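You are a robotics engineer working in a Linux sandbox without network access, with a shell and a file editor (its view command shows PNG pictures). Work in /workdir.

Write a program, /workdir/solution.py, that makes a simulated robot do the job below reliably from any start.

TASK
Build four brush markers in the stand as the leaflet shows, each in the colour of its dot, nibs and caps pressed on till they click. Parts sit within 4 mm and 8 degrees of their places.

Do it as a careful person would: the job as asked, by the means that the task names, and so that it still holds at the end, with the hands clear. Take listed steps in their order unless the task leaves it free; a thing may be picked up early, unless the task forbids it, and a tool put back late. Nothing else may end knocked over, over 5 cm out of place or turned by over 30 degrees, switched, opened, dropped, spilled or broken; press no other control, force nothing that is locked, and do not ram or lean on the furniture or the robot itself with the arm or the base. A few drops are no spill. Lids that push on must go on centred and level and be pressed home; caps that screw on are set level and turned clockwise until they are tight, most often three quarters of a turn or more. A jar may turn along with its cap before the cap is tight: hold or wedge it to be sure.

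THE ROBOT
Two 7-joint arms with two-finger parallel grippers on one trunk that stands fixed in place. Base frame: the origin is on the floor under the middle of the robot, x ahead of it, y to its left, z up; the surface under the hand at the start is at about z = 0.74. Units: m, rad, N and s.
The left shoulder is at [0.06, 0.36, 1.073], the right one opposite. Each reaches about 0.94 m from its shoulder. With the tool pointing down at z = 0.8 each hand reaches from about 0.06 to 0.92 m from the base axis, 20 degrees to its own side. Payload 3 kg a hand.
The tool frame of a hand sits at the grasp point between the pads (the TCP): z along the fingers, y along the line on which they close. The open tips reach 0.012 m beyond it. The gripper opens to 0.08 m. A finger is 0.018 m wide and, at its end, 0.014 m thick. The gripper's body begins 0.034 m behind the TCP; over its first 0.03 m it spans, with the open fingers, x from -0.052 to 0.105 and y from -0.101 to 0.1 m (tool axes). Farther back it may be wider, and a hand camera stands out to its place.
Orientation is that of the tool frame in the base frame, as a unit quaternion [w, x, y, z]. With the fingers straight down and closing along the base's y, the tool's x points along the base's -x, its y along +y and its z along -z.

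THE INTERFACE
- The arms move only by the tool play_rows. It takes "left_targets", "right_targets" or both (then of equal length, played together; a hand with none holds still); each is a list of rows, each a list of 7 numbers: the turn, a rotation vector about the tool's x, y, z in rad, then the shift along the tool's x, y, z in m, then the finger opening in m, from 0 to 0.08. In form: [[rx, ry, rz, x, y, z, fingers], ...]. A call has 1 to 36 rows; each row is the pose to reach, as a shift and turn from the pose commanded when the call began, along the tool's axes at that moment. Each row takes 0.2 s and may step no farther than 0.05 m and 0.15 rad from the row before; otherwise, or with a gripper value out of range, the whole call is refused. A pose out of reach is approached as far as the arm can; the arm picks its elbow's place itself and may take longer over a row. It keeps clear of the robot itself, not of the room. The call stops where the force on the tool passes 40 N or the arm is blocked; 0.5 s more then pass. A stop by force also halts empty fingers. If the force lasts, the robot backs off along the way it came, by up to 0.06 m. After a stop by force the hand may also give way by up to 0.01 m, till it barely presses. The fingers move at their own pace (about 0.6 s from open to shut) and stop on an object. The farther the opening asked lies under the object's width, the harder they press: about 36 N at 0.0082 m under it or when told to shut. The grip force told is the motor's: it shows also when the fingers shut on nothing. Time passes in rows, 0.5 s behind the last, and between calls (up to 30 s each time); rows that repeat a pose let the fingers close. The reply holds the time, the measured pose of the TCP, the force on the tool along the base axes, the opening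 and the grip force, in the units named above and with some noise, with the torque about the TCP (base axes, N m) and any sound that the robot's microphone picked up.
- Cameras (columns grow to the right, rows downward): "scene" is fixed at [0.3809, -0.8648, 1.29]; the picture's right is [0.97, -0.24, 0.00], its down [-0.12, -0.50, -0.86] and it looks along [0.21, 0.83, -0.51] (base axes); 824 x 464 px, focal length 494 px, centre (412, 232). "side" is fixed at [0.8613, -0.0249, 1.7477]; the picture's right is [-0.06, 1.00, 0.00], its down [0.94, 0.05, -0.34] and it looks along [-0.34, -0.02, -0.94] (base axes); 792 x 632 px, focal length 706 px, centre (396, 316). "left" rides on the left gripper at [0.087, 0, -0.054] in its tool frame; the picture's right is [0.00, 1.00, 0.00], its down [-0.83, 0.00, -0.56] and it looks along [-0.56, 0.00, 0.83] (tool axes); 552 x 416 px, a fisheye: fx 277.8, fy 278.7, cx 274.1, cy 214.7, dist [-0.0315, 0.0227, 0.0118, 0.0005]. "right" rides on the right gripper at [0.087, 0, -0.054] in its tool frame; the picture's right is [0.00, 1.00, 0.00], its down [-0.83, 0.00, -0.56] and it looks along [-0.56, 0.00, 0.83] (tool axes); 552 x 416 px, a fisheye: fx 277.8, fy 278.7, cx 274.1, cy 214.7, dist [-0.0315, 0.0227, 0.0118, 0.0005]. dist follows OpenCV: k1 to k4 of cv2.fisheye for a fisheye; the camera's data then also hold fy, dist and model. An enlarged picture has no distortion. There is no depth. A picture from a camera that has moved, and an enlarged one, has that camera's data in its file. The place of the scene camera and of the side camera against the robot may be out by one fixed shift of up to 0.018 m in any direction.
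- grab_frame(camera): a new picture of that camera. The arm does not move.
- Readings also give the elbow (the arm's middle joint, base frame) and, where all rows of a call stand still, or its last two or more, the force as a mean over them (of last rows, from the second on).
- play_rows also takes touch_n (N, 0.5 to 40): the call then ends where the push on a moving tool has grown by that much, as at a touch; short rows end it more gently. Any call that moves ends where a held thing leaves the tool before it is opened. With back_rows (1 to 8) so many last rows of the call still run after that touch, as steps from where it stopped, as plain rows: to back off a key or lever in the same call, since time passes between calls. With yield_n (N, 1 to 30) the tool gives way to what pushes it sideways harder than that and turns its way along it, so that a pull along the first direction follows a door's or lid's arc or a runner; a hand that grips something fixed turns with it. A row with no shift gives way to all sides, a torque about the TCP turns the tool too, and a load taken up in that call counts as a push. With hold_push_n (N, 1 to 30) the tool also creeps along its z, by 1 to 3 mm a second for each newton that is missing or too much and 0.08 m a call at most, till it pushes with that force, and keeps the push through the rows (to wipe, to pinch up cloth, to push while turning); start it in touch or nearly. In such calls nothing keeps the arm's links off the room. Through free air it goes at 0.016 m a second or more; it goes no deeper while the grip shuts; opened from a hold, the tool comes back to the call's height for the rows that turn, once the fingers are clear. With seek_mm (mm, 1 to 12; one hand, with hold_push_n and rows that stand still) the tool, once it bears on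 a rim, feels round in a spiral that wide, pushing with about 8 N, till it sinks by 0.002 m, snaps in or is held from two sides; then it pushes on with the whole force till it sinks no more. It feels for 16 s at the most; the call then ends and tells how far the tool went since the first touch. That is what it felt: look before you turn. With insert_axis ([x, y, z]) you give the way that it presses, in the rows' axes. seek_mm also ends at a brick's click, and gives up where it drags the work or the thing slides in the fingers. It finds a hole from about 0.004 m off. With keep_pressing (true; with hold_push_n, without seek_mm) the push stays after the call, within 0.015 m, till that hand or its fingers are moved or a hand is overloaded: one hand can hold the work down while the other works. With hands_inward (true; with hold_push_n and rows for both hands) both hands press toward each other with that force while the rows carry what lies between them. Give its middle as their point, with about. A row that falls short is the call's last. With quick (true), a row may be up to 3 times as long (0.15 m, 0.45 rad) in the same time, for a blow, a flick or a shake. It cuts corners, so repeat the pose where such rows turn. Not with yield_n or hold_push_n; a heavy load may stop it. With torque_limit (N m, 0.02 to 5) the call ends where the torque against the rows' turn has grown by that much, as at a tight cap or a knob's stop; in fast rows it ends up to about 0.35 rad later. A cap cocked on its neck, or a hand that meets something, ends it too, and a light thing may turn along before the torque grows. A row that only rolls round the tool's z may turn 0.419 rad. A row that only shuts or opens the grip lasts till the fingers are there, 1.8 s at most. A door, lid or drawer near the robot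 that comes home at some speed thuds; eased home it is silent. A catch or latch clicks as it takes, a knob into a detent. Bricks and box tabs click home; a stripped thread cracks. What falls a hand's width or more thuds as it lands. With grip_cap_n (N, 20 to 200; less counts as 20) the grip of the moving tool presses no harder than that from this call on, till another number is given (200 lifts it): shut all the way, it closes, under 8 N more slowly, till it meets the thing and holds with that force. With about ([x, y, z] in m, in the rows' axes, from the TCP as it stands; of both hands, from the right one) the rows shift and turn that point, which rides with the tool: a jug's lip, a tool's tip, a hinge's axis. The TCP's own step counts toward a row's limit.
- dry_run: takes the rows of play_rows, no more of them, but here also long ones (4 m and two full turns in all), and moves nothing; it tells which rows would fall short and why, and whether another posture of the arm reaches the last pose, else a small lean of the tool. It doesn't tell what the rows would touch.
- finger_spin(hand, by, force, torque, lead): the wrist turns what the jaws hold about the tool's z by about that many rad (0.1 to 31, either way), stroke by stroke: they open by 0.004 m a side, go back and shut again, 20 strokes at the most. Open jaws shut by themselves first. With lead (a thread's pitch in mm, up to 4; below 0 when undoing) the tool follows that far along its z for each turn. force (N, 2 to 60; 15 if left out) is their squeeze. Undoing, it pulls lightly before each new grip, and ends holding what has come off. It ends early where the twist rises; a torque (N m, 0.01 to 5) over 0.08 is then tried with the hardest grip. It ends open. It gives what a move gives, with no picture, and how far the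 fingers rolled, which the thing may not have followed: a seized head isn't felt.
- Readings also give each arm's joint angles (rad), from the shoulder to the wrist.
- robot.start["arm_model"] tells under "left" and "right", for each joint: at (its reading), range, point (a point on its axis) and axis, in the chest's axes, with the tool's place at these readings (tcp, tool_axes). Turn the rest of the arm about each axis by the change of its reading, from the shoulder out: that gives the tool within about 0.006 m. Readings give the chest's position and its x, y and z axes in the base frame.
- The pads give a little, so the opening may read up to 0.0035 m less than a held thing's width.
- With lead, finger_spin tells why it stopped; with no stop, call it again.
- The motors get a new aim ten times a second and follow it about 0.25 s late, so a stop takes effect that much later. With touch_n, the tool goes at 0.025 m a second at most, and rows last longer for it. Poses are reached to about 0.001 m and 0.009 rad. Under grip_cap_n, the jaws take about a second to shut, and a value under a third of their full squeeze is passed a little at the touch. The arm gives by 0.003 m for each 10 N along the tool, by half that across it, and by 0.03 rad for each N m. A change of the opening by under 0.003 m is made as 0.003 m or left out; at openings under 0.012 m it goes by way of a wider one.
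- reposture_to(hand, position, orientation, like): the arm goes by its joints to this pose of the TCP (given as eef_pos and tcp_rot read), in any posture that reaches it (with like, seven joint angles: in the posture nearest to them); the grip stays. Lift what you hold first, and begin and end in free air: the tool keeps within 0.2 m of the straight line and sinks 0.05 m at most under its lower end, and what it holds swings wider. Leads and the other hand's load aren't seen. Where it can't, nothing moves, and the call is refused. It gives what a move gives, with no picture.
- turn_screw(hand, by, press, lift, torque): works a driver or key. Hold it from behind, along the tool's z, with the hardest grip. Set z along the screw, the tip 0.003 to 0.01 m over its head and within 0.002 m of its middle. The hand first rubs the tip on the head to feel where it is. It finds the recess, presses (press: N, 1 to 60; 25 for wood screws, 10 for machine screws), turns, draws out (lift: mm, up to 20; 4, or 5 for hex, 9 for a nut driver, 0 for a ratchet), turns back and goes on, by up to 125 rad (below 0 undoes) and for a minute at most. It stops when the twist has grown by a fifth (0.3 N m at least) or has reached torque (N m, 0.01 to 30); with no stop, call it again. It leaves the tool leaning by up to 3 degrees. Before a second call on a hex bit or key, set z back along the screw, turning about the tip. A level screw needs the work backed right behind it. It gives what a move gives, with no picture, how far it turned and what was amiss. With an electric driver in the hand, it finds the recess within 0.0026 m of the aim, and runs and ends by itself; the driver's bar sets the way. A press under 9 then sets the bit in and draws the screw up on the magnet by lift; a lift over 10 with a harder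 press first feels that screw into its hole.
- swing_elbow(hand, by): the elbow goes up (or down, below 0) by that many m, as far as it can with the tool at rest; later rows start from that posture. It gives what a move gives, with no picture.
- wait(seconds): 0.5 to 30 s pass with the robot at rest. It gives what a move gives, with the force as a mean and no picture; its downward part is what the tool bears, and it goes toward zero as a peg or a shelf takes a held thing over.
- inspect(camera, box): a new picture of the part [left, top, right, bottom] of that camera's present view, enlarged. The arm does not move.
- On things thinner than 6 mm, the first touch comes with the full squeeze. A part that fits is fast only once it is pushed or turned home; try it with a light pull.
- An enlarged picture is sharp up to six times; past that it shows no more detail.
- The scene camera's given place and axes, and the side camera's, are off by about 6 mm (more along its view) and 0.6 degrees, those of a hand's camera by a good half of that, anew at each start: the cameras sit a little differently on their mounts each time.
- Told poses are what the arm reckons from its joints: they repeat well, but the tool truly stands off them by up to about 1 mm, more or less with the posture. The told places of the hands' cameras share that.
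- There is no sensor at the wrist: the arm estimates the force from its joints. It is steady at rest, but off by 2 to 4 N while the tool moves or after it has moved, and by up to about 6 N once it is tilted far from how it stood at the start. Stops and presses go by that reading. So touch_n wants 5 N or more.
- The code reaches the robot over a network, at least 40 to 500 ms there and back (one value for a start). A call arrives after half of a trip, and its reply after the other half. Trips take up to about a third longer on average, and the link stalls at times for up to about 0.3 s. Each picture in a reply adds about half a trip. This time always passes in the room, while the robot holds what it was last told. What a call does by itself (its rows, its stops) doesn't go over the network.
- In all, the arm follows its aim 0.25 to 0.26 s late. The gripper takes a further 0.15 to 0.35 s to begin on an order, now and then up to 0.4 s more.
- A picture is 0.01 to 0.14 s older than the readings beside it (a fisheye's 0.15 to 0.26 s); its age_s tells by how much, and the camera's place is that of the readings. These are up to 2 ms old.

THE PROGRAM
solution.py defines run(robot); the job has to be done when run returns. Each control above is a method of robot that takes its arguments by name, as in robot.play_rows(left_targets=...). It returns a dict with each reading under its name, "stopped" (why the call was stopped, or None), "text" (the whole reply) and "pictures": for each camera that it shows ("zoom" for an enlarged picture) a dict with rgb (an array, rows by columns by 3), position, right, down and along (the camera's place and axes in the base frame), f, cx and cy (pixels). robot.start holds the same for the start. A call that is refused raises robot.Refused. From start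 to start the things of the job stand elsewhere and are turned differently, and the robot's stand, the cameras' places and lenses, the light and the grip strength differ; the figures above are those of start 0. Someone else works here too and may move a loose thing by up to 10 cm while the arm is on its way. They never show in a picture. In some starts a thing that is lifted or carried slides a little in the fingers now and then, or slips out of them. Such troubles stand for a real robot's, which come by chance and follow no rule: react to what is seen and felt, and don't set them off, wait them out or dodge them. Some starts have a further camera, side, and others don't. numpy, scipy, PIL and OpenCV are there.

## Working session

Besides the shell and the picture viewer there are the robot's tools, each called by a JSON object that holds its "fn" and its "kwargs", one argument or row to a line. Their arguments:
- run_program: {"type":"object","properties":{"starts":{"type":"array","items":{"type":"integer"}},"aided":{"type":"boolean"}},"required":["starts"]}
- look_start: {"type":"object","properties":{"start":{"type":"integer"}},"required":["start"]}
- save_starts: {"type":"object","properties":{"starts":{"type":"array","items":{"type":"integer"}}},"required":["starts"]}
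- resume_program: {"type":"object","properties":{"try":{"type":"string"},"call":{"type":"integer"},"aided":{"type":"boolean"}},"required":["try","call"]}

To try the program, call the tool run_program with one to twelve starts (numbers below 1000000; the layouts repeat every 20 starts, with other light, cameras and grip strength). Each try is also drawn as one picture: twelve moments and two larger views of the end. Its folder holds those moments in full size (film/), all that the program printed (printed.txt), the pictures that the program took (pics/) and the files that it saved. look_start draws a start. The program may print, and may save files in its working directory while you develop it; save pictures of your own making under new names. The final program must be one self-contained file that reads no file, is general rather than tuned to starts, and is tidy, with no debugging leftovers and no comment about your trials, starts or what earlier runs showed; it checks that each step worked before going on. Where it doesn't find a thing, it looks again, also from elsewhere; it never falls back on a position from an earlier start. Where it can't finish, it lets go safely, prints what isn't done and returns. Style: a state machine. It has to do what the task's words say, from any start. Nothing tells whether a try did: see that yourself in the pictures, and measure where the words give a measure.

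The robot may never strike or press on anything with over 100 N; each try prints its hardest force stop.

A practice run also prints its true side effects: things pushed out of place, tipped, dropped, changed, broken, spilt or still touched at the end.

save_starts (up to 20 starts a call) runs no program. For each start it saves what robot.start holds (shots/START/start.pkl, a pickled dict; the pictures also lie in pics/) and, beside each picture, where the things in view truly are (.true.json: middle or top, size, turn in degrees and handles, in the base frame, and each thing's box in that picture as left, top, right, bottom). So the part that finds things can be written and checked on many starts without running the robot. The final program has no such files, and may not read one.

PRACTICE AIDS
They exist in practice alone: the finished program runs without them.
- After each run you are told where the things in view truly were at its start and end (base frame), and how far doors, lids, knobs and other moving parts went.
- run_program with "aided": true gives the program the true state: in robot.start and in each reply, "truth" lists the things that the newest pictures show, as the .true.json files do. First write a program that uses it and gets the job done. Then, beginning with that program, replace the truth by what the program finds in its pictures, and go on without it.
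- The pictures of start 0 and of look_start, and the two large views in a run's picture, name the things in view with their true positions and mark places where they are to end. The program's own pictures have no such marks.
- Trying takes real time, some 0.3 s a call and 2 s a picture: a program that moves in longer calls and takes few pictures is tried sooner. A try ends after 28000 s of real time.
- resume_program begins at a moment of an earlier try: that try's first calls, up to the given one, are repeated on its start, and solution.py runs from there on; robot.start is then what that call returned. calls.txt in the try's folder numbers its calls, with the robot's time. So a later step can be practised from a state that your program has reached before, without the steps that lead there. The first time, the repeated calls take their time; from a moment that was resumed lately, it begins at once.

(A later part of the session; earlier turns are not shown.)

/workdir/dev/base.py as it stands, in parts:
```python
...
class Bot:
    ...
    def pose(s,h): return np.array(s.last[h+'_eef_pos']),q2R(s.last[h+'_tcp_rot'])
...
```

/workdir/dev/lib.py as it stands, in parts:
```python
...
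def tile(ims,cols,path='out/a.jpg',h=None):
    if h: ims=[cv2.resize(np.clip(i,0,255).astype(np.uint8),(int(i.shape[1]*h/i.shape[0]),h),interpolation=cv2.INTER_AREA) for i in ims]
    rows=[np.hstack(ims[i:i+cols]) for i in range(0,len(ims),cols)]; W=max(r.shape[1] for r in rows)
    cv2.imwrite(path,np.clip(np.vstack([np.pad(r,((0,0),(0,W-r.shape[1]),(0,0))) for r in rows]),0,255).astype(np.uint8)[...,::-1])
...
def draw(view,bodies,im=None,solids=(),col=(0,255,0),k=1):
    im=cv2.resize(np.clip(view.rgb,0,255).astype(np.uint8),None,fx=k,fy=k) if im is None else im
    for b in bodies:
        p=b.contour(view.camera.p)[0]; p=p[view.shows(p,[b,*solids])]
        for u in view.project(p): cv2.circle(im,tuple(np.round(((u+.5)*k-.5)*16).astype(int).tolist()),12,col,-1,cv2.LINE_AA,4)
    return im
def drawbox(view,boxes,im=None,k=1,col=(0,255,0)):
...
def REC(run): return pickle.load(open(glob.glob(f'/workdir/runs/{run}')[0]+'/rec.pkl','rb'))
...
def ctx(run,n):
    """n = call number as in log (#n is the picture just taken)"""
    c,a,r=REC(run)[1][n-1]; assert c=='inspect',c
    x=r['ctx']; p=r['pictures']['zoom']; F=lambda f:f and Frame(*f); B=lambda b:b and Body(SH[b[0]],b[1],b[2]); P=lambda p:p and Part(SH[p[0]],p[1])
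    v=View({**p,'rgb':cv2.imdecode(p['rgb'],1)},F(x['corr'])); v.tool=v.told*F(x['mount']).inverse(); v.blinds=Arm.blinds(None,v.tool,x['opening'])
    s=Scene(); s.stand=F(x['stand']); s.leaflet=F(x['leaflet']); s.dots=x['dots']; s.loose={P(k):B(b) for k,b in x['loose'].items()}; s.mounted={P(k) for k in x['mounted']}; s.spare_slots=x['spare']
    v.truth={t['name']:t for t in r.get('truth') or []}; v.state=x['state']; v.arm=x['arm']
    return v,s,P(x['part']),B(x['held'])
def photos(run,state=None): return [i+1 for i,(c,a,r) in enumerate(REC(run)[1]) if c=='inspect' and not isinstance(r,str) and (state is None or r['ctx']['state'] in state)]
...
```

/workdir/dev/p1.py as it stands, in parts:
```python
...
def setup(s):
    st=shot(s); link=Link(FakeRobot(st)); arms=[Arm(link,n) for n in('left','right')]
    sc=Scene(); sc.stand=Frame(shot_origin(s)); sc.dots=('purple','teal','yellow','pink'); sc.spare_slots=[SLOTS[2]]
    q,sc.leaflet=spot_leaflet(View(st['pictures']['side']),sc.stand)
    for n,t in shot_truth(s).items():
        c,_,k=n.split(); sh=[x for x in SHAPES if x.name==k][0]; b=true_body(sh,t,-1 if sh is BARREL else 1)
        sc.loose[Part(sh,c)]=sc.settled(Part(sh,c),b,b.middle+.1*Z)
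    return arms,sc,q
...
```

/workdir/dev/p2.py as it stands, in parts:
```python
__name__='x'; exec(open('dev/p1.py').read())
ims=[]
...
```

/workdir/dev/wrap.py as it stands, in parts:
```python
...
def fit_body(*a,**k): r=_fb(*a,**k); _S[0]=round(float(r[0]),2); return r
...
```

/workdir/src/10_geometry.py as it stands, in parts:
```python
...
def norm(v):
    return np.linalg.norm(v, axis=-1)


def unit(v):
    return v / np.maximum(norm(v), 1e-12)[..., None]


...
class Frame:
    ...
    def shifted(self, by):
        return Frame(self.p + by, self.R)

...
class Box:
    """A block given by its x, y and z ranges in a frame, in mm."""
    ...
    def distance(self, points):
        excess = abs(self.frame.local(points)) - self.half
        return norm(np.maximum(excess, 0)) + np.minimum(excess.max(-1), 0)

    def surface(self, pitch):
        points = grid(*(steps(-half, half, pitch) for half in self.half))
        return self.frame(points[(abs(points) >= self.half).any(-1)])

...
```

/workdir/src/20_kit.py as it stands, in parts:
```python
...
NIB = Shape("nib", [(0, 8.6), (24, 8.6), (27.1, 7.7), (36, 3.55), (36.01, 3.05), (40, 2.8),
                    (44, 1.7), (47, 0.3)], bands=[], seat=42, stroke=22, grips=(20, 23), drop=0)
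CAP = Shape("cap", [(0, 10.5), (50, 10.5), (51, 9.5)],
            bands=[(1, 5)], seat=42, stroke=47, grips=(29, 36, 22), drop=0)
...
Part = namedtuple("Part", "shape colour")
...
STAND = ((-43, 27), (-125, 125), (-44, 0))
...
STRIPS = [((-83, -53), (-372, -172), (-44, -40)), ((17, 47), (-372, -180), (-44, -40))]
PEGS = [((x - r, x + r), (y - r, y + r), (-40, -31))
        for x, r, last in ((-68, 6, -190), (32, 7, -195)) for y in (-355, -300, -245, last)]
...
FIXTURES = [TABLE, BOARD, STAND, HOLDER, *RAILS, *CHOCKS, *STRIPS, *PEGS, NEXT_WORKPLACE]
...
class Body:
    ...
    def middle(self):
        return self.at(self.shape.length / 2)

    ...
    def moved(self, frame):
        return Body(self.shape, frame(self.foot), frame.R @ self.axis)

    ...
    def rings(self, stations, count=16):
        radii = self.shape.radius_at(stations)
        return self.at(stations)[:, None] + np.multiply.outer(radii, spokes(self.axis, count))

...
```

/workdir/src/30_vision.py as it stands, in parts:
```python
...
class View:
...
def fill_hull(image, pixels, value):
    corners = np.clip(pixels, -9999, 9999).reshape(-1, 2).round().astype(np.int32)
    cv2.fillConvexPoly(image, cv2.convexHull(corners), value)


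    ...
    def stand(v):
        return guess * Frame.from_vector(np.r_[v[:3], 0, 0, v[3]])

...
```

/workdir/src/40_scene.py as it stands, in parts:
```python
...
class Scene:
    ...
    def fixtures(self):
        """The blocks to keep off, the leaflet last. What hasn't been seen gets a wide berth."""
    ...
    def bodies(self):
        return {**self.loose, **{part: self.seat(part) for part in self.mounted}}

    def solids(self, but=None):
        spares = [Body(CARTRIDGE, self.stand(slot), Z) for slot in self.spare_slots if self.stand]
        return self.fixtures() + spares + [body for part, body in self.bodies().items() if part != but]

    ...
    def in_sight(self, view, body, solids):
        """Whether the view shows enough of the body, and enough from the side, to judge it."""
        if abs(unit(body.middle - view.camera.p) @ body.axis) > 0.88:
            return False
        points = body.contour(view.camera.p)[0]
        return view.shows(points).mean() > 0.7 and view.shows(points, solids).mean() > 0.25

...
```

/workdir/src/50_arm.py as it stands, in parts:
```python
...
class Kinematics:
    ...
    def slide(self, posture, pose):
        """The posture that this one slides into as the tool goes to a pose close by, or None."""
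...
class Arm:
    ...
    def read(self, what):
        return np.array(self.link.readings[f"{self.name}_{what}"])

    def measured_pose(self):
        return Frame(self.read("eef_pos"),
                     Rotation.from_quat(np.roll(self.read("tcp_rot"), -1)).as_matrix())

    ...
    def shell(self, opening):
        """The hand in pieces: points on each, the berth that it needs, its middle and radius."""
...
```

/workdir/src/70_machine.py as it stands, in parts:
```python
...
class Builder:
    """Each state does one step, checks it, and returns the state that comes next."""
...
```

{"fn": "run_program", "kwargs": {
  "starts": [0,1,2,7,9,10],
  "aided": true
}}

```text
start 0: the program ran to its end; ended at 843 s after 467 calls; force stops 0; side effects: none; picture: runs/014_start0/film.png
truly, at the start (base frame, m): pink marker barrel middle [0.556, 0.219, 0.77], turned 90.0 degrees; pink ink cartridge middle [0.7, 0.149, 0.8], turned 90.0 degrees; yellow marker barrel middle [0.556, 0.109, 0.77], turned 90.0 degrees; yellow ink cartridge middle [0.7, 0.281, 0.8], turned 90.0 degrees; teal marker barrel middle [0.556, 0.274, 0.77], turned 90.0 degrees; teal ink cartridge middle [0.7, 0.105, 0.8], turned 90.0 degrees; purple marker barrel middle [0.556, 0.164, 0.77], turned 90.0 degrees; purple ink cartridge middle [0.7, 0.237, 0.8], turned 90.0 degrees; pink brush nib middle [0.55, -0.397, 0.76], turned 137.0 degrees; pink marker cap middle [0.516, -0.291, 0.763], turned -47.0 degrees; yellow brush nib middle [0.587, -0.224, 0.761], turned -109.0 degrees; yellow marker cap middle [0.643, -0.406, 0.763], turned 1.0 degrees; teal brush nib middle [0.766, -0.348, 0.761], turned 100.0 degrees; teal marker cap middle [0.767, -0.401, 0.762],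 turned 34.0 degrees; purple brush nib middle [0.486, -0.457, 0.76], turned -146.0 degrees; purple marker cap middle [0.484, -0.218, 0.763], turned 152.0 degrees
truly, at the end (base frame, m): pink marker barrel middle [0.648, 0.007, 0.803], turned 105.0 degrees; pink ink cartridge middle [0.648, 0.008, 0.816], turned 90.0 degrees; yellow marker barrel middle [0.648, -0.051, 0.803], turned 108.0 degrees; yellow ink cartridge middle [0.648, -0.051, 0.816], turned 79.0 degrees; teal marker barrel middle [0.648, -0.108, 0.803], turned 101.0 degrees; teal ink cartridge middle [0.648, -0.108, 0.816], turned 92.0 degrees; purple marker barrel middle [0.648, -0.167, 0.803], turned 101.0 degrees; purple ink cartridge middle [0.648, -0.166, 0.816], turned 99.0 degrees; pink brush nib middle [0.648, 0.007, 0.862], turned -136.0 degrees; pink marker cap middle [0.648, 0.007, 0.864], turned -166.0 degrees; yellow brush nib middle [0.648, -0.051, 0.862], turned 9.0 degrees; yellow marker cap middle [0.648, -0.051, 0.864], turned -157.0 degrees; teal brush nib middle [0.869, -0.44, 0.749], turned -46.0 degrees; teal marker cap middle [0.767, -0.401, 0.762], turned 34.0 degrees; purple brush nib middle [0.648, -0.166, 0.862], turned -165.0 degrees; purple marker cap middle [0.648, -0.166, 0.864], turned 153.0 degrees
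The pink marker is built.
The yellow marker is built.
Not done: the teal marker lacks its nib, cap.
The purple marker is built.
Trouble: the teal nib: it was gone when the hand got there.

start 1: the program ran to its end; ended at 894 s after 542 calls; force stops 0; side effects: none; picture: runs/014_start1/film.png
truly, at the start (base frame, m): pink marker barrel middle [0.556, 0.219, 0.77], turned 90.0 degrees; pink ink cartridge middle [0.7, 0.149, 0.8], turned 90.0 degrees; yellow marker barrel middle [0.556, 0.109, 0.77], turned 90.0 degrees; yellow ink cartridge middle [0.7, 0.281, 0.8], turned 90.0 degrees; teal marker barrel middle [0.556, 0.274, 0.77], turned 90.0 degrees; teal ink cartridge middle [0.7, 0.105, 0.8], turned 90.0 degrees; purple marker barrel middle [0.556, 0.164, 0.77], turned 90.0 degrees; purple ink cartridge middle [0.7, 0.237, 0.8], turned 90.0 degrees; pink brush nib middle [0.754, -0.192, 0.76], turned 48.0 degrees; pink marker cap middle [0.763, -0.115, 0.762], turned 73.0 degrees; yellow brush nib middle [0.717, -0.288, 0.76], turned -3.0 degrees; yellow marker cap middle [0.485, -0.337, 0.763], turned 76.0 degrees; teal brush nib middle [0.632, -0.317, 0.761], turned -160.0 degrees; teal marker cap middle [0.636, -0.236, 0.763], turned -176.0 degrees; purple brush nib middle [0.635, -0.357, 0.76], turned -54.0 degrees; purple marker cap middle [0.53, -0.139, 0.763], turned 124.0 degrees
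truly, at the end (base frame, m): pink marker barrel middle [0.647, 0.007, 0.803], turned 106.0 degrees; pink ink cartridge middle [0.647, 0.007, 0.816], turned 88.0 degrees; yellow marker barrel middle [0.647, -0.051, 0.803], turned 102.0 degrees; yellow ink cartridge middle [0.647, -0.051, 0.816], turned 94.0 degrees; teal marker barrel middle [0.648, -0.108, 0.803], turned 102.0 degrees; teal ink cartridge middle [0.648, -0.109, 0.816], turned 96.0 degrees; purple marker barrel middle [0.647, -0.167, 0.803], turned 104.0 degrees; purple ink cartridge middle [0.648, -0.167, 0.816], turned 93.0 degrees; pink brush nib middle [0.647, 0.007, 0.862], turned 165.0 degrees; pink marker cap middle [0.647, 0.007, 0.864], turned -165.0 degrees; yellow brush nib middle [0.648, -0.051, 0.862], turned 168.0 degrees; yellow marker cap middle [0.648, -0.051, 0.864], turned -135.0 degrees; teal brush nib middle [0.648, -0.108, 0.862], turned 156.0 degrees; teal marker cap middle [0.635, -0.236, 0.762], turned -176.0 degrees; purple brush nib middle [0.647, -0.167, 0.862], turned -165.0 degrees; purple marker cap middle [0.647, -0.167, 0.864], turned 100.0 degrees
The pink marker is built.
The yellow marker is built.
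Not done: the teal marker lacks its cap.
The purple marker is built.
Trouble: the teal cap: the right arm has no clear way.

start 2: the program ran to its end; ended at 899 s after 454 calls; force stops 0; side effects: none; picture: runs/014_start2/film.png
truly, at the start (base frame, m): pink marker barrel middle [0.406, 0.319, 0.77], turned 90.0 degrees; pink ink cartridge middle [0.55, 0.249, 0.8], turned 90.0 degrees; yellow marker barrel middle [0.406, 0.209, 0.77], turned 90.0 degrees; yellow ink cartridge middle [0.55, 0.381, 0.8], turned 90.0 degrees; teal marker barrel middle [0.406, 0.374, 0.77], turned 90.0 degrees; teal ink cartridge middle [0.55, 0.205, 0.8], turned 90.0 degrees; purple marker barrel middle [0.406, 0.264, 0.77], turned 90.0 degrees; purple ink cartridge middle [0.55, 0.337, 0.8], turned 90.0 degrees; pink brush nib middle [0.309, -0.225, 0.76], turned 105.0 degrees; pink marker cap middle [0.554, -0.019, 0.763], turned 98.0 degrees; yellow brush nib middle [0.587, -0.237, 0.76], turned 23.0 degrees; yellow marker cap middle [0.314, -0.108, 0.763], turned 29.0 degrees; teal brush nib middle [0.373, -0.322, 0.761], turned 124.0 degrees; teal marker cap middle [0.563, -0.148, 0.763], turned 179.0 degrees; purple brush nib middle [0.646, -0.323, 0.749], turned 157.0 degrees; purple marker cap middle [0.338, -0.306, 0.763], turned -11.0 degrees
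truly, at the end (base frame, m): pink marker barrel middle [0.497, 0.107, 0.803], turned 108.0 degrees; pink ink cartridge middle [0.498, 0.107, 0.816], turned 89.0 degrees; yellow marker barrel middle [0.498, 0.05, 0.803], turned 103.0 degrees; yellow ink cartridge middle [0.498, 0.05, 0.816], turned 97.0 degrees; teal marker barrel middle [0.498, -0.009, 0.803], turned 101.0 degrees; teal ink cartridge middle [0.497, -0.009, 0.816], turned 95.0 degrees; purple marker barrel middle [0.498, -0.067, 0.803], turned 102.0 degrees; purple ink cartridge middle [0.498, -0.068, 0.816], turned 96.0 degrees; pink brush nib middle [0.497, 0.107, 0.862], turned -169.0 degrees; pink marker cap middle [0.497, 0.107, 0.864], turned 146.0 degrees; yellow brush nib middle [0.498, 0.05, 0.862], turned -167.0 degrees; yellow marker cap middle [0.498, 0.05, 0.864], turned -160.0 degrees; teal brush nib middle [0.498, -0.009, 0.862], turned -142.0 degrees; teal marker cap middle [0.498, -0.009, 0.864], turned 107.0 degrees; purple brush nib middle [0.498, -0.067, 0.862], turned 39.0 degrees; purple marker cap middle [0.289, -0.26, 0.763], turned -73.0 degrees
The pink marker is built.
The yellow marker is built.
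The teal marker is built.
Not done: the purple marker lacks its cap.
Trouble: the purple cap: it was gone when the hand got there.

start 7: the program ran to its end; ended at 910 s after 472 calls; force stops 0; side effects: none; picture: runs/014_start7/film.png
truly, at the start (base frame, m): pink marker barrel middle [0.456, 0.318, 0.77], turned 90.0 degrees; pink ink cartridge middle [0.6, 0.249, 0.8], turned 90.0 degrees; yellow marker barrel middle [0.456, 0.208, 0.77], turned 90.0 degrees; yellow ink cartridge middle [0.6, 0.381, 0.8], turned 90.0 degrees; teal marker barrel middle [0.456, 0.373, 0.77], turned 90.0 degrees; teal ink cartridge middle [0.6, 0.205, 0.8], turned 90.0 degrees; purple marker barrel middle [0.456, 0.263, 0.77], turned 90.0 degrees; purple ink cartridge middle [0.6, 0.337, 0.8], turned 90.0 degrees; pink brush nib middle [0.438, -0.219, 0.761], turned -134.0 degrees; pink marker cap middle [0.426, -0.352, 0.762], turned 53.0 degrees; yellow brush nib middle [0.58, -0.197, 0.766], turned 12.0 degrees; yellow marker cap middle [0.611, -0.13, 0.762], turned 0.0 degrees; teal brush nib middle [0.431, 0.154, 0.761], turned 32.0 degrees; teal marker cap middle [0.438, -0.135, 0.762], turned 52.0 degrees; purple brush nib middle [0.626, -0.176, 0.761], turned 54.0 degrees; purple marker cap middle [0.375, -0.119, 0.762], turned 69.0 degrees
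truly, at the end (base frame, m): pink marker barrel middle [0.549, 0.107, 0.803], turned 103.0 degrees; pink ink cartridge middle [0.549, 0.107, 0.816], turned 91.0 degrees; yellow marker barrel middle [0.548, 0.049, 0.803], turned 102.0 degrees; yellow ink cartridge middle [0.548, 0.05, 0.816], turned 99.0 degrees; teal marker barrel middle [0.547, -0.009, 0.803], turned 101.0 degrees; teal ink cartridge middle [0.548, -0.009, 0.816], turned 102.0 degrees; purple marker barrel middle [0.548, -0.067, 0.803], turned 100.0 degrees; purple ink cartridge middle [0.549, -0.067, 0.816], turned 102.0 degrees; pink brush nib middle [0.549, 0.107, 0.862], turned -160.0 degrees; pink marker cap middle [0.549, 0.107, 0.864], turned 167.0 degrees; yellow brush nib middle [0.548, 0.049, 0.862], turned 75.0 degrees; yellow marker cap middle [0.548, 0.049, 0.864], turned 164.0 degrees; teal brush nib middle [0.548, -0.009, 0.862], turned 174.0 degrees; teal marker cap middle [0.548, -0.009, 0.864], turned 168.0 degrees; purple brush nib middle [0.548, -0.067, 0.862], turned -166.0 degrees; purple marker cap middle [0.548, -0.067, 0.864], turned 166.0 degrees
The pink marker is built.
The yellow marker is built.
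The teal marker is built.
The purple marker is built.

start 9: the program ran to its end; ended at 847 s after 554 calls; force stops 0; side effects: none; picture: runs/014_start9/film.png
truly, at the start (base frame, m): pink marker barrel middle [0.506, 0.219, 0.77], turned 90.0 degrees; pink ink cartridge middle [0.65, 0.149, 0.8], turned 90.0 degrees; yellow marker barrel middle [0.506, 0.109, 0.77], turned 90.0 degrees; yellow ink cartridge middle [0.65, 0.281, 0.8], turned 90.0 degrees; teal marker barrel middle [0.506, 0.274, 0.77], turned 90.0 degrees; teal ink cartridge middle [0.65, 0.105, 0.8], turned 90.0 degrees; purple marker barrel middle [0.506, 0.164, 0.77], turned 90.0 degrees; purple ink cartridge middle [0.65, 0.237, 0.8], turned 90.0 degrees; pink brush nib middle [0.489, -0.468, 0.76], turned -64.0 degrees; pink marker cap middle [0.495, -0.406, 0.763], turned -26.0 degrees; yellow brush nib middle [0.447, -0.317, 0.761], turned 139.0 degrees; yellow marker cap middle [0.527, -0.162, 0.763], turned -47.0 degrees; teal brush nib middle [0.453, 0.034, 0.761], turned 3.0 degrees; teal marker cap middle [0.725, -0.323, 0.761], turned 30.0 degrees; purple brush nib middle [0.567, -0.433, 0.76], turned -35.0 degrees; purple marker cap middle [0.662, -0.171, 0.763], turned 124.0 degrees
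truly, at the end (base frame, m): pink marker barrel middle [0.597, 0.007, 0.803], turned 102.0 degrees; pink ink cartridge middle [0.598, 0.007, 0.816], turned 90.0 degrees; yellow marker barrel middle [0.597, -0.051, 0.803], turned 102.0 degrees; yellow ink cartridge middle [0.597, -0.051, 0.816], turned 94.0 degrees; teal marker barrel middle [0.598, -0.109, 0.803], turned 104.0 degrees; teal ink cartridge middle [0.599, -0.109, 0.816], turned 89.0 degrees; purple marker barrel middle [0.598, -0.167, 0.803], turned 105.0 degrees; purple ink cartridge middle [0.598, -0.166, 0.816], turned 83.0 degrees; pink brush nib middle [0.597, 0.007, 0.862], turned -166.0 degrees; pink marker cap middle [0.597, 0.007, 0.864], turned -143.0 degrees; yellow brush nib middle [0.597, -0.051, 0.862], turned 180.0 degrees; yellow marker cap middle [0.597, -0.051, 0.864], turned 87.0 degrees; teal brush nib middle [0.598, -0.109, 0.862], turned 150.0 degrees; teal marker cap middle [0.598, -0.109, 0.864], turned 127.0 degrees; purple brush nib middle [0.598, -0.167, 0.862], turned 165.0 degrees; purple marker cap middle [0.598, -0.167, 0.864], turned 140.0 degrees
The pink marker is built.
The yellow marker is built.
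The teal marker is built.
The purple marker is built.

start 10: the program ran to its end; ended at 797 s after 489 calls; force stops 0; side effects: none; picture: runs/014_start10/film.png
truly, at the start (base frame, m): pink marker barrel middle [0.506, 0.419, 0.77], turned 90.0 degrees; pink ink cartridge middle [0.65, 0.349, 0.8], turned 90.0 degrees; yellow marker barrel middle [0.506, 0.309, 0.77], turned 90.0 degrees; yellow ink cartridge middle [0.65, 0.481, 0.8], turned 90.0 degrees; teal marker barrel middle [0.506, 0.474, 0.77], turned 90.0 degrees; teal ink cartridge middle [0.65, 0.305, 0.8], turned 90.0 degrees; purple marker barrel middle [0.506, 0.364, 0.77], turned 90.0 degrees; purple ink cartridge middle [0.65, 0.437, 0.8], turned 90.0 degrees; pink brush nib middle [0.653, 0.073, 0.761], turned -79.0 degrees; pink marker cap middle [0.711, -0.166, 0.762], turned 59.0 degrees; yellow brush nib middle [0.686, -0.007, 0.76], turned 69.0 degrees; yellow marker cap middle [0.68, -0.233, 0.763], turned 46.0 degrees; teal brush nib middle [0.411, -0.012, 0.761], turned 101.0 degrees; teal marker cap middle [0.474, -0.285, 0.761], turned -91.0 degrees; purple brush nib middle [0.593, -0.168, 0.76], turned 161.0 degrees; purple marker cap middle [0.518, 0.072, 0.763], turned 80.0 degrees
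truly, at the end (base frame, m): pink marker barrel middle [0.597, 0.208, 0.803], turned 103.0 degrees; pink ink cartridge middle [0.597, 0.207, 0.816], turned 92.0 degrees; yellow marker barrel middle [0.598, 0.15, 0.803], turned 102.0 degrees; yellow ink cartridge middle [0.598, 0.15, 0.816], turned 94.0 degrees; teal marker barrel middle [0.598, 0.091, 0.803], turned 105.0 degrees; teal ink cartridge middle [0.598, 0.091, 0.816], turned 92.0 degrees; purple marker barrel middle [0.598, 0.034, 0.803], turned 102.0 degrees; purple ink cartridge middle [0.598, 0.034, 0.816], turned 103.0 degrees; pink brush nib middle [0.597, 0.208, 0.862], turned -168.0 degrees; pink marker cap middle [0.597, 0.208, 0.864], turned -166.0 degrees; yellow brush nib middle [0.598, 0.15, 0.862], turned -171.0 degrees; yellow marker cap middle [0.598, 0.15, 0.864], turned 161.0 degrees; teal brush nib middle [0.598, 0.091, 0.862], turned -170.0 degrees; teal marker cap middle [0.598, 0.091, 0.864], turned -166.0 degrees; purple brush nib middle [0.598, 0.034, 0.862], turned -169.0 degrees; purple marker cap middle [0.598, 0.034, 0.864], turned 107.0 degrees
The pink marker is built.
The yellow marker is built.
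The teal marker is built.
The purple marker is built.
```

```bash
cd /workdir; python3 dev/s.py 014
```

```text
== 014_start0 843.1 #467 END real 1072 cpu 123 snaps 6 11-19N ref 12 
   #236 te.nib SHOVE; #250 te.nib REC:it was gone when the hand got there; #255 te.nib REC:it was gone when the hand got there; #260 te.nib REC:it was gone when the hand got there; #265 te.nib REC:it was gone when the hand got there; #270 te.nib REC:it was gone when the hand got there; #275 te.nib REC:it was gone when the hand got there; #280 te.nib REC:it was gone when the hand got there; #285 te.nib REC:it was gone when the hand got there; #290 te.nib REC:it was gone when the hand got there; #295 te.nib REC:it was gone when the hand got there; #300 te.nib REC:it was gone when the hand got there; #300 te.nib GIV:it was gone when the hand got there; #309 ye.nib LAY_DOWN; #350 pi.nib stop ; #429 ye.cap stop 
== 014_start1 894.0 #542 END real 1129 cpu 106 snaps 7 14-22N ref 8 
   #120 pu.car SEARCH; #295 pi.nib SEARCH; #370 te.cap stop ; #372 te.cap REC:the fingers met something on the way down; #381 te.cap stop ; #383 te.cap REC:the fingers met something on the way down; #392 te.cap stop ; #394 te.cap REC:the fingers met something on the way down; #402 te.cap stop ; #404 te.cap REC:the fingers met something on the way down; #412 te.cap stop ; #414 te.cap REC:the fingers met something on the way down; #423 te.cap stop ; #425 te.cap REC:the fingers met something on the way down; #433 te.cap stop ; #435 te.cap REC:the fingers met something on the way down; #443 te.cap stop ; #445 te.cap REC:the fingers met something on the way down; #454 te.cap stop ; #456 te.cap REC:the fingers met something on the way down; #466 te.cap LAY_DOWN; #466 te.cap REC:the right arm has no clear way; #466 te.cap LAY_DOWN;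 #466 te.cap REC:the right arm has no clear way; #466 te.cap LAY_DOWN; #466 te.cap REC:the right arm has no clear way; #466 te.cap LAY_DOWN; #466 te.cap REC:the right arm has no clear way; #466 te.cap GIV:the right arm has no clear way; #466 te.cap SET_DOWN
== 014_start2 899.3 #454 END real 1111 cpu 92 snaps 7 11-22N ref 15 
   #217 pu.nib SHOVE; #313 pi.nib REC:the right arm has no clear way; #315 pi.nib REC:the right arm has no clear way; #352 pu.cap REC:the right arm has no clear way; #352 pu.cap REC:the right arm has no clear way; #352 pu.cap REC:the right arm has no clear way; #352 pu.cap REC:the right arm has no clear way; #352 pu.cap REC:the right arm has no clear way; #352 pu.cap REC:the right arm has no clear way; #352 pu.cap REC:the right arm has no clear way; #352 pu.cap REC:the right arm has no clear way; #352 pu.cap REC:the right arm has no clear way; #352 pu.cap REC:the right arm has no clear way; #352 pu.cap LAY_DOWN; #368 pu.cap REC:it was gone when the hand got there; #368 pu.cap GIV:it was gone when the hand got there
== 014_start7 909.7 #472 END real 1164 cpu 83 snaps 8 10-19N ref 11 
   #269 ye.nib SHOVE; #283 ye.nib LAY_DOWN; #366 pu.cap stop ; #386 te.cap LAY_DOWN
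== 014_start9 846.6 #554 END real 1128 cpu 101 snaps 8 12-24N ref 14 
   #61 pu.bar stop ; #63 pu.bar REC:it didn't go in; #68 pu.bar stop ; #70 pu.bar REC:it didn't go in; #75 pu.bar stop ; #77 pu.bar REC:it didn't go in; #255 pu.nib stop ; #268 te.nib REC:it wasn't where it had been seen; #268 te.nib SEARCH; #400 te.cap REC:it was gone when the hand got there; #405 te.cap REC:it was gone when the hand got there; #410 te.cap REC:it was gone when the hand got there; #415 te.cap REC:it was gone when the hand got there; #420 te.cap REC:it was gone when the hand got there; #425 te.cap REC:it was gone when the hand got there; #430 te.cap REC:it was gone when the hand got there; #437 te.cap stop ; #439 te.cap REC:the fingers met something on the way down; #445 te.cap REC:it was gone when the hand got there; #453 te.cap LAY_DOWN; #543 pi.cap stop 
== 014_start10 797.4 #489 END real 1067 cpu 79 snaps 8 13-19N ref 9 
   #295 ye.nib LAY_DOWN; #338 pi.nib LAY_DOWN; #380 pu.cap LAY_DOWN
```

```bash
cd /workdir; cat > dev/l.sh <<'E'
#!/bin/sh
# l.sh run from to
awk -v a=$2 -v b=$3 '{n=substr($2,2)+0; if(n>=a&&n<=b){$1="";print}}' /workdir/runs/$1/log.txt | grep -v "on_seat False" | sed 's/the force on the tool changed by as much as was asked//; s/play_rows stopped: stopped in//' | cut -c1-150 | tr '\n' '|'; echo
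E
chmod +x dev/l.sh; dev/l.sh 014_start0 234 250; dev/l.sh 014_start1 362 372;  dev/l.sh 014_start1 458 466 | cut -c1-600; dev/l.sh 014_start9 50 88; dev/l.sh 014_start9 392 400; cat > /tmp/t.py <<'E'
exec(open('dev/lib.py').read())
ims=[]
for R,n in (('014_start0',236),('014_start0',250),('014_start1',369),('014_start2',368),('014_start9',400),('014_start9',59)):
    n=max(p for p in photos(R) if p<=n); v,s,p,h=ctx(R,n); b=s.loose.get(p) or h.moved(v.tool); q,c=fit_body(v,b,p.colour,s.solids(p))
    print(R,n,round(q,2),s.in_sight(v,b,s.fixtures()),round(abs(unit(b.middle-v.camera.p)@b.axis),2)); ims.append(draw(v,[c]))
tile(ims,3,h=400)
E
python3 /tmp/t.py
```

```text
 #236 r saw te.cap98 te.nib98 vs truth [0.3, 0.2, -1.4] 0deg| #236 APPROACH| #236 SHOVE| #237 route r up 0.00 down 0.00 dq 0.5| #239 sink short 0.0 F [2.4, 0.6, 0.9]| #241 LOCATE| #241 route r up 0.00 down 0.00 dq 0.5| #243 r saw te.cap98 te.nib77 vs truth [-4.6, 3.2, 7.0] 0deg| #243 APPROACH| #244 route r up 0.00 down 0.00 dq 1.2| #247 r saw te.nib89 vs truth [1.3, -0.3, -1.4] 0deg| #247 APPROACH| #247 route r up 0.00 down 0.00 dq 0.4| #250 r saw te.nib52| #250 RECOVER teal nib it was gone when the hand got there| #250 LOCATE| #250 route r up 0.00 down 0.00 dq 0.6|
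 #364 r saw pu.cap74 pu.cap74 te.cap98 vs truth [-0.7, 0.4, -0.9] 0deg| #364 APPROACH| #365 route r up 0.00 down 0.06 dq 1.5| #369 r saw te.cap95 vs truth [-0.8, 0.3, -0.9] 0deg| #369 GRASP| #370  row 13 (right hand): ; the heard: None F [1.3, 0.1, 1.6]| #371 sink short 5.3 F [1.4, 0.0, 0.6]| #372 RECOVER teal cap the fingers met something on the way down| #372 LOCATE| #372 route r up 0.03 down 0.03 dq 1.1|
 #459 r saw te.cap98 vs truth [-0.1, -0.6, -0.9] 0deg| #459 APPROACH| #459 route r up 0.00 down 0.06 dq 1.5| #463 r saw te.cap97 vs truth [-1.0, 0.6, -0.9] 0deg| #463 GRASP| #464 sink short 0.0 F [0.9, 0.4, 2.4]| #466 right got tilt 90.0 st 25.0 bite 9.0 y 0.0 open 0.0198 q [0.1, 0.6, 0.1, 2.1, -0.1, 0.5, -1.3]| #466 CARRY| #466 LAY_DOWN| #466 RECOVER teal cap the right arm has no clear way| #466 LAY_DOWN| #466 RECOVER teal cap the right arm has no clear way| #466 LAY_DOWN| #466 RECOVER teal cap the right arm has no clear way| #466 LAY_DOWN| #466 RECOVER teal cap the right arm has no clear way
 #51 left got tilt 50.0 st 50.0 bite 12.0 y 0.0 open 0.0184 q [0.4, 0.6, -0.0, 1.9, 0.2, 1.3, 0.2]| #51 CARRY| #51 route l up 0.09 down 0.18 dq 1.4| #54 ALIGN| #56 held 0.78 tilt 42.7 st 49.7 bite 13.0 y -1.1 vs truth [-0.9, -1.4, 0.4] 7deg| #56 CARRY| #56 route l up 0.00 down 0.00 dq 0.1| #57 ALIGN| #59 held 0.81 tilt 43.2 st 49.6 bite 12.5 y -1.0 vs truth [-0.7, -1.0, 0.1] -7deg| #59 seat 0.98 [0.7, 0.4, -0.3] held-seat [-0.5, -0.2, 40.3]| #60 INSERT| #61  row 4 (left hand): ; the c heard: None F [-1.0, 1.2, -0.6]| #62 sink short 23.0 F [-1.0, 1.0, -0.6]| #63 RECOVER purple barrel it didn't go in| #63 CARRY| #63 route l up 0.00 down 0.00 dq 0.0| #64 ALIGN| #66 held 0.79 tilt 44.0 st 49.4 bite 12.2 y -0.8 vs truth [-0.2, -1.4, 0.6] -6deg| #66 seat 1.0 [0.8, 0.3, -0.4] held-seat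 [-0.4, -0.7, 41.0]| #67 INSERT| #68  row 3 (left hand): ; the c heard: None F [0.2, 1.0, 0.1]| #69 sink short 23.9 F [-0.2, 0.6, -0.4]| #70 RECOVER purple barrel it didn't go in| #70 CARRY| #70 route l up 0.00 down 0.00 dq 0.0| #71 ALIGN| #73 held 0.81 tilt 44.8 st 49.2 bite 12.1 y -0.8 vs truth [-0.4, -0.8, 0.1] -5deg| #73 seat 1.0 [0.8, 0.5, -0.5] held-seat [-0.5, -0.3, 40.5]| #74 INSERT| #75  row 4 (left hand): ; the c heard: None F [0.3, -0.2, -0.1]| #76 sink short 23.7 F [0.4, -0.6, -0.7]| #77 RECOVER purple barrel it didn't go in| #77 CARRY| #77 route l up 0.00 down 0.00 dq 0.0| #78 ALIGN| #80 held 0.79 tilt 45.6 st 49.1 bite 11.9 y -0.8 vs truth [-0.3, -1.2, 0.2] -4deg| #80 seat 1.0 [0.8, 0.6, -0.4] held-seat [-0.6, -0.6, 40.6]| #81 INSERT| #82 sink short 0.0 F [2.7, 0.1, 3.2]| #82 RELEASE| #84 CHECK| #85 on_seat True 0.91 [2.2, 0.8, -0.7]| #85 NEXT_PART teal barrel| #85 LOCATE| #85 route l up 0.00 down 0.00 dq 1.1| #87 l saw pu.bar79 pu.bar78 pu.bar80 pu.bar78 pi.bar93 te.bar90 vs truth [-0.9, -1.5, 0.9] 0deg| #87 APPROACH| #88 route l up 0.00 down 0.00 dq 0.5|
 #392 CHECK| #393 on_seat True 0.88 [0.8, -0.9, -0.5]| #393 NEXT_PART teal cap| #393 LOCATE| #393 route r up 0.09 down 0.00 dq 1.4| #396 r saw te.cap93 vs truth [-0.5, -0.8, -1.1] 1deg| #396 APPROACH| #397 route r up 0.00 down 0.00 dq 0.4| #400 r saw| #400 RECOVER teal cap it was gone when the hand got there| #400 LOCATE| #400 route r up 0.00 down 0.00 dq 0.7|
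014_start0 236 0.97 True 0.25
014_start0 250 0.89 True 0.85
014_start1 369 0.95 True 0.73
014_start2 368 0.18 True 0.2
014_start9 400 0.74 True 0.82
014_start9 59 0.81 True 0.11
```

View /workdir/out/a.jpg

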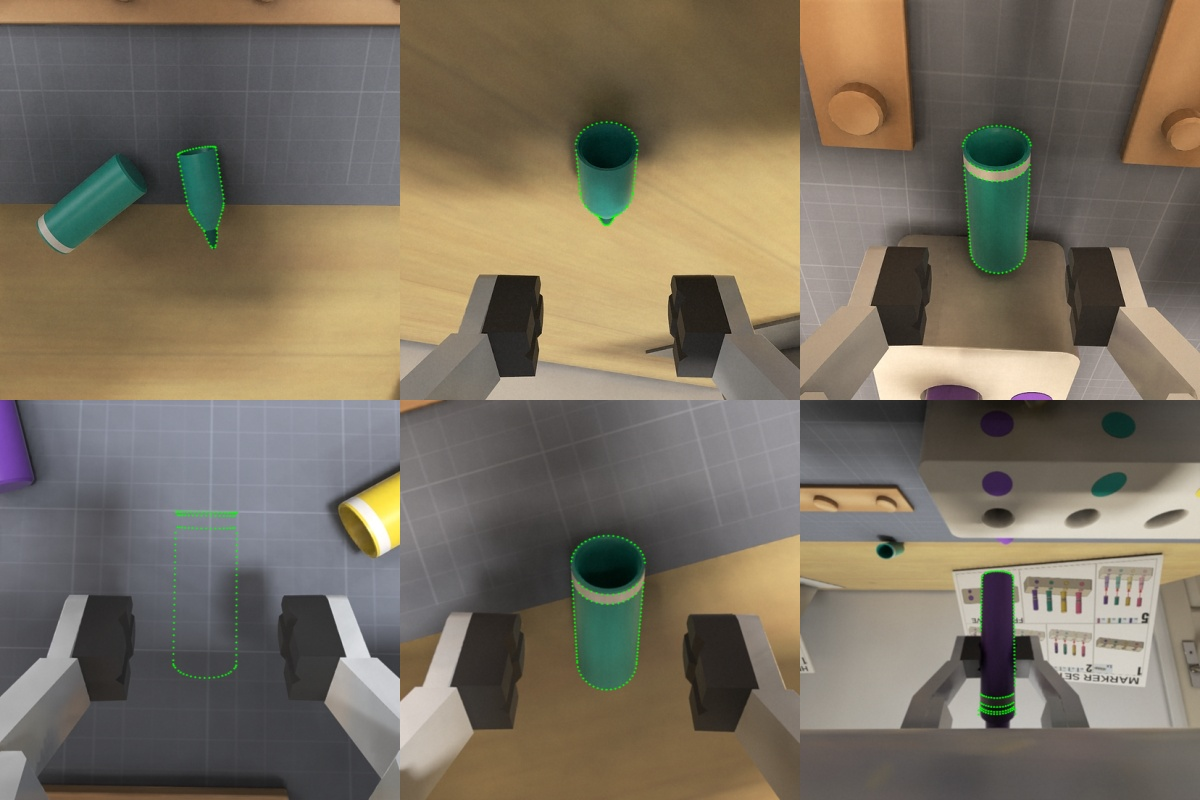

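```bash
cd /workdir; cat >> dev/lib.py <<'E'
class FR:
    class Refused(Exception): pass
    def __init__(s,st): s.start=st
def state_at(run,n):
    """builder with readings after call n and scene of the last picture"""
    st,rec=REC(run); b=Builder(FR(st)); b.link.readings=[r for c,a,r in rec[:n] if not isinstance(r,str) and 'left_eef_pos' in r][-1]
    v,b.scene,p,b.held=ctx(run,max(k for k in photos(run) if k<=n)); b.jobs=[p]
    for a in b.arms: a.pose=a.measured_pose(); a.opening=float(a.read('opening'))
    b.arm=b.arms[v.arm=='left']; return b
def nearest(arm,pose,op,solids,k=4):
    return sorted((round(float(s.distance(pose(c)).min())*1e3,1),j,s.shape.name if isinstance(s,Body) else i) for i,s in enumerate(solids) for j,c in enumerate(arm.shell(round(op,3))[0]))[:k]
def track(run,name,a,b):
    return [(i+1,r.get('clock'),t['centre'],t['yaw']) for i,(c,_,r) in enumerate(REC(run)[1]) if a<=i+1<=b and not isinstance(r,str) for t in r.get('truth') or [] if all(w in t['name'] for w in name.split())]
E
dev/l.sh 014_start2 353 368; cat > /tmp/t.py <<'E'
exec(open('dev/lib.py').read())
print(track('014_start2','purple cap',352,380))
r=REC('014_start1')[1]; print(r[369][2]['stopped']); print([(x[2]['right_eef_pos'],x[2]['right_contact_force']) for x in (r[367],r[369],r[370])],r[369][2]['right_joint angles'])
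b=state_at('014_start1',370); print(nearest(b.arm,b.arm.pose,b.arm.opening,b.scene.solids()))
for R,n,g in (('014_start1',466,(90,.025,.009)),('014_start2',352,(50,.029,.009))):
    b=state_at(R,n); a=b.arm; del b.scene.loose[b.part]; print(a.read('joint angles'),nearest(a,a.pose,a.opening,b.scene.solids()),[a.kinematics.slide(a.read('joint angles'),a.pose.shifted(z*Z)) is not None for z in(.03,.06,.1)])
E
python3 /tmp/t.py; grep -A3 "#351" runs/014_start2/log.txt | head -5 | cut -c1-150; grep "#313" runs/014_start2/log.txt | cut -c1-100
```

```text
 #354 refused reposture_to| #355 refused reposture_to| #360 sink short 0.0 F [-1.7, -0.4, -0.1]| #362 LOCATE| #362 route r up 0.00 down 0.00 dq 0.7| #364 r saw ye.cap96 pu.cap95 vs truth [0.3, 0.2, -0.7] 0deg| #364 APPROACH| #365 route r up 0.00 down 0.00 dq 0.6| #368 r saw| #368 RECOVER purple cap it was gone when the hand got there| #368 GIVE_UP it was gone when the hand got there| #368 NEXT_PART teal cap| #368 LOCATE| #368 route r up 0.03 down 0.03 dq 0.4|
[(352, 712.3, [0.338, -0.306, 0.802], -11.0), (353, 718.6, [0.337, -0.306, 0.832], -11.0), (356, 721.6, [0.454, -0.319, 0.8], -36.0), (357, 723.9, [0.491, -0.331, 0.793], -84.0), (358, 727.3, [0.349, -0.18, 0.863], 91.0), (359, 728.8, [0.349, -0.18, 0.803], 91.0), (360, 732.5, [0.349, -0.18, 0.763], 91.0), (361, 734.4, [0.349, -0.182, 0.763], 90.0), (362, 736.0, [0.349, -0.182, 0.763], 90.0), (363, 738.2, [0.349, -0.182, 0.763], 90.0), (364, None, [0.349, -0.182, 0.763], 90.0), (365, 741.2, [0.349, -0.182, 0.763], 90.0), (366, 743.2, [0.311, -0.23, 0.763], -73.0), (367, 744.2, [0.289, -0.26, 0.763], -73.0), (368, None, [0.289, -0.26, 0.763], -73.0), (369, 746.1, [0.289, -0.26, 0.763], -73.0), (370, 747.8, [0.289, -0.26, 0.763], -73.0), (371, 749.0, [0.289, -0.26, 0.763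], -73.0), (372, None, [0.289, -0.26, 0.763], -73.0), (373, 752.2, [0.289, -0.26, 0.763], -73.0), (374, 754.8, [0.289, -0.26, 0.763], -73.0), (375, 756.2, [0.289, -0.26, 0.763], -73.0), (376, 757.3, [0.289, -0.26, 0.763], -73.0), (377, None, [0.289, -0.26, 0.763], -73.0), (378, 761.7, [0.289, -0.26, 0.763], -73.0), (379, 763.8, [0.289, -0.26, 0.763], -73.0), (380, 765.8, [0.289, -0.26, 0.763], -73.0)]
stopped in row 13 (right hand): the force on the tool changed by as much as was asked; the commanded pose now lies on the row's line, as far along as the tool got
[([0.6359, -0.2465, 0.8047], [1.2, -0.5, 1.2]), ([0.6364, -0.2465, 0.7689], [1.3, 0.1, 1.6]), ([0.6354, -0.2463, 0.7698], [1.4, 0.0, 0.6])] [0.389, 0.637, -0.18, 2.042, 0.236, 0.48, -1.611]
 628.8 #313 RECOVER pink nib the right arm has no clear way
 628.8 #313 LOCATE  
 628.8 #313     route r up 0.00 down 0.00 dq 0.5Traceback (most recent call last):
  File "/tmp/t.py", line 4, in <module>
    b=state_at('014_start1',370); print(nearest(b.arm,b.arm.pose,b.arm.opening,b.scene.solids()))
                                        ~~~~~~~^^^^^^^^^^^^^^^^^^^^^^^^^^^^^^^^^^^^^^^^^^^^^^^^^
  File "<string>", line 73, in nearest
TypeError: '<' not supported between instances of 'str' and 'int'
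```

```bash
cd /workdir; sed -i 's/isinstance(s,Body) else i) for/isinstance(s,Body) else str(i)) for/' dev/lib.py; sed -i '2d;3d' /tmp/t.py; python3 /tmp/t.py
```

```text
[(5.2, 1, '1'), (5.3, 0, '1'), (6.0, 0, '23'), (7.7, 1, 'cap')]
[ 0.065  0.55   0.143  2.063 -0.147  0.541 -1.328] [(4.2, 9, 'cap'), (6.1, 9, 'nib'), (9.8, 9, 'cartridge'), (11.1, 9, 'barrel')] [True, True, True]
[-1.236  0.702  0.646  2.611 -2.438 -0.347 -2.73 ] [(41.0, 0, '1'), (41.0, 1, '1'), (53.0, 0, '0'), (53.0, 1, '0')] [True, False, False]
```

```bash
cd /workdir; grep "sink short" runs/014_start1/log.txt | grep -v "short 0.0" | awk '{printf "%s %s; ",$2,$5}'; cat > /tmp/t.py <<'E'
exec(open('dev/lib.py').read())
b=state_at('014_start1',370); print(b.scene.stand.p,b.arm.pose.R.round(2).tolist()); print([x for x in nearest(b.arm,b.arm.pose,b.arm.opening,b.scene.solids(),60) if x[1]>5][:5])
r=REC('014_start1')[1]; rows=np.array(r[369][1]['right_targets']); print(len(rows),norm(rows[:,3:6])[-4:], r[369][2]['clock']-r[367][2]['clock'], r[369][2]['right_ft_torque'],r[367][2]['right_ft_torque'])
for R in sorted(glob.glob('runs/014_*')):
    R=R[5:]; P=photos(R,['approach']); print(R,[(v.arm[0],(s.stand.p*1e3).round(1).tolist()) for v,s,_,_ in (ctx(R,P[0]),ctx(R,P[-1]))])
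E
python3 /tmp/t.py
```

```text
#371 5.3; #382 5.3; #393 5.3; #403 5.4; #413 5.2; #424 5.2; #434 5.3; #444 5.4; #455 5.5; #468 260.8; #489 2.8; [ 0.6474 -0.0794  0.7956] [[0.07, -1.0, 0.0], [-1.0, -0.07, 0.0], [-0.0, -0.0, -1.0]]
[(14.7, 9, 'cap'), (15.4, 9, 'barrel'), (16.6, 9, 'nib'), (19.1, 7, '2'), (20.3, 9, 'cartridge')]
14 [0.0375 0.0388 0.0397 0.04  ] 3.699999999999932 [-0.05, 0.04, -0.06] [0.0, 0.03, 0.05]
014_start0 [('l', [648.0, -79.4, 796.9]), ('r', [648.4, -79.8, 795.0])]
014_start1 [('l', [647.9, -79.9, 797.3]), ('r', [647.4, -79.4, 795.6])]
014_start10 [('l', [597.7, 119.7, 795.6]), ('r', [598.5, 120.8, 795.4])]
014_start2 [('l', [498.1, 20.8, 797.1]), ('r', [498.5, 19.9, 795.8])]
014_start7 [('l', [547.8, 20.3, 796.5]), ('r', [547.9, 19.3, 796.0])]
014_start9 [('l', [597.2, -81.2, 797.1]), ('r', [597.7, -79.9, 795.3])]
```

```bash
cd /workdir; cat > /tmp/t.py <<'E'
__name__='x'; exec(open('dev/p1.py').read())
ims=[]
for R,n in (('014_start1',364),('014_start1',369)):
    v,s,p,h=ctx(R,n); ims.append(cv2.resize(drawbox(v,[Box(s.stand,*b) for b in STRIPS+PEGS+[STAND]]),(480,480)))
def plan_pic(sc,p,k=1.2,size=240):
    im=np.full((size,size,3),(220,190,130),np.uint8); c=sc.loose[p].middle; T=lambda P:((P-c)[...,1::-1]*-1e3*k+size/2)
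    for i,b in enumerate(sc.fixtures()[1:]): 
        P=b.surface(1); fill_hull(im,T(P),(120,120,130) if i==0 else (250,250,250) if i in(1,len(FIXTURES)-1) else (170,110,60))
    for q,b in sc.bodies().items(): fill_hull(im,T(b.rings(b.shape.stations)),(255,0,0) if q==p else (0,90,200))
    return im
P=[]
for s_,sh,c in ((6,NIB,'pink'),(6,CAP,'yellow'),(8,NIB,'pink'),(14,CAP,'yellow'),(16,NIB,'teal'),(16,CAP,'purple'),(19,NIB,'purple'),(17,NIB,'yellow')):
    arms,sc,q=setup(s_); p=Part(sh,c); im=plan_pic(sc,p); cv2.putText(im,f'{s_} {sh.name} {sc.loose[p].middle.round(2)[:2]}',(3,14),0,.5,(0,0,0)); P.append(im)
tile([np.vstack([np.hstack(ims),np.hstack(P[:4]),np.hstack(P[4:])])],1)
E
python3 /tmp/t.py
```

```text
(no output)
```

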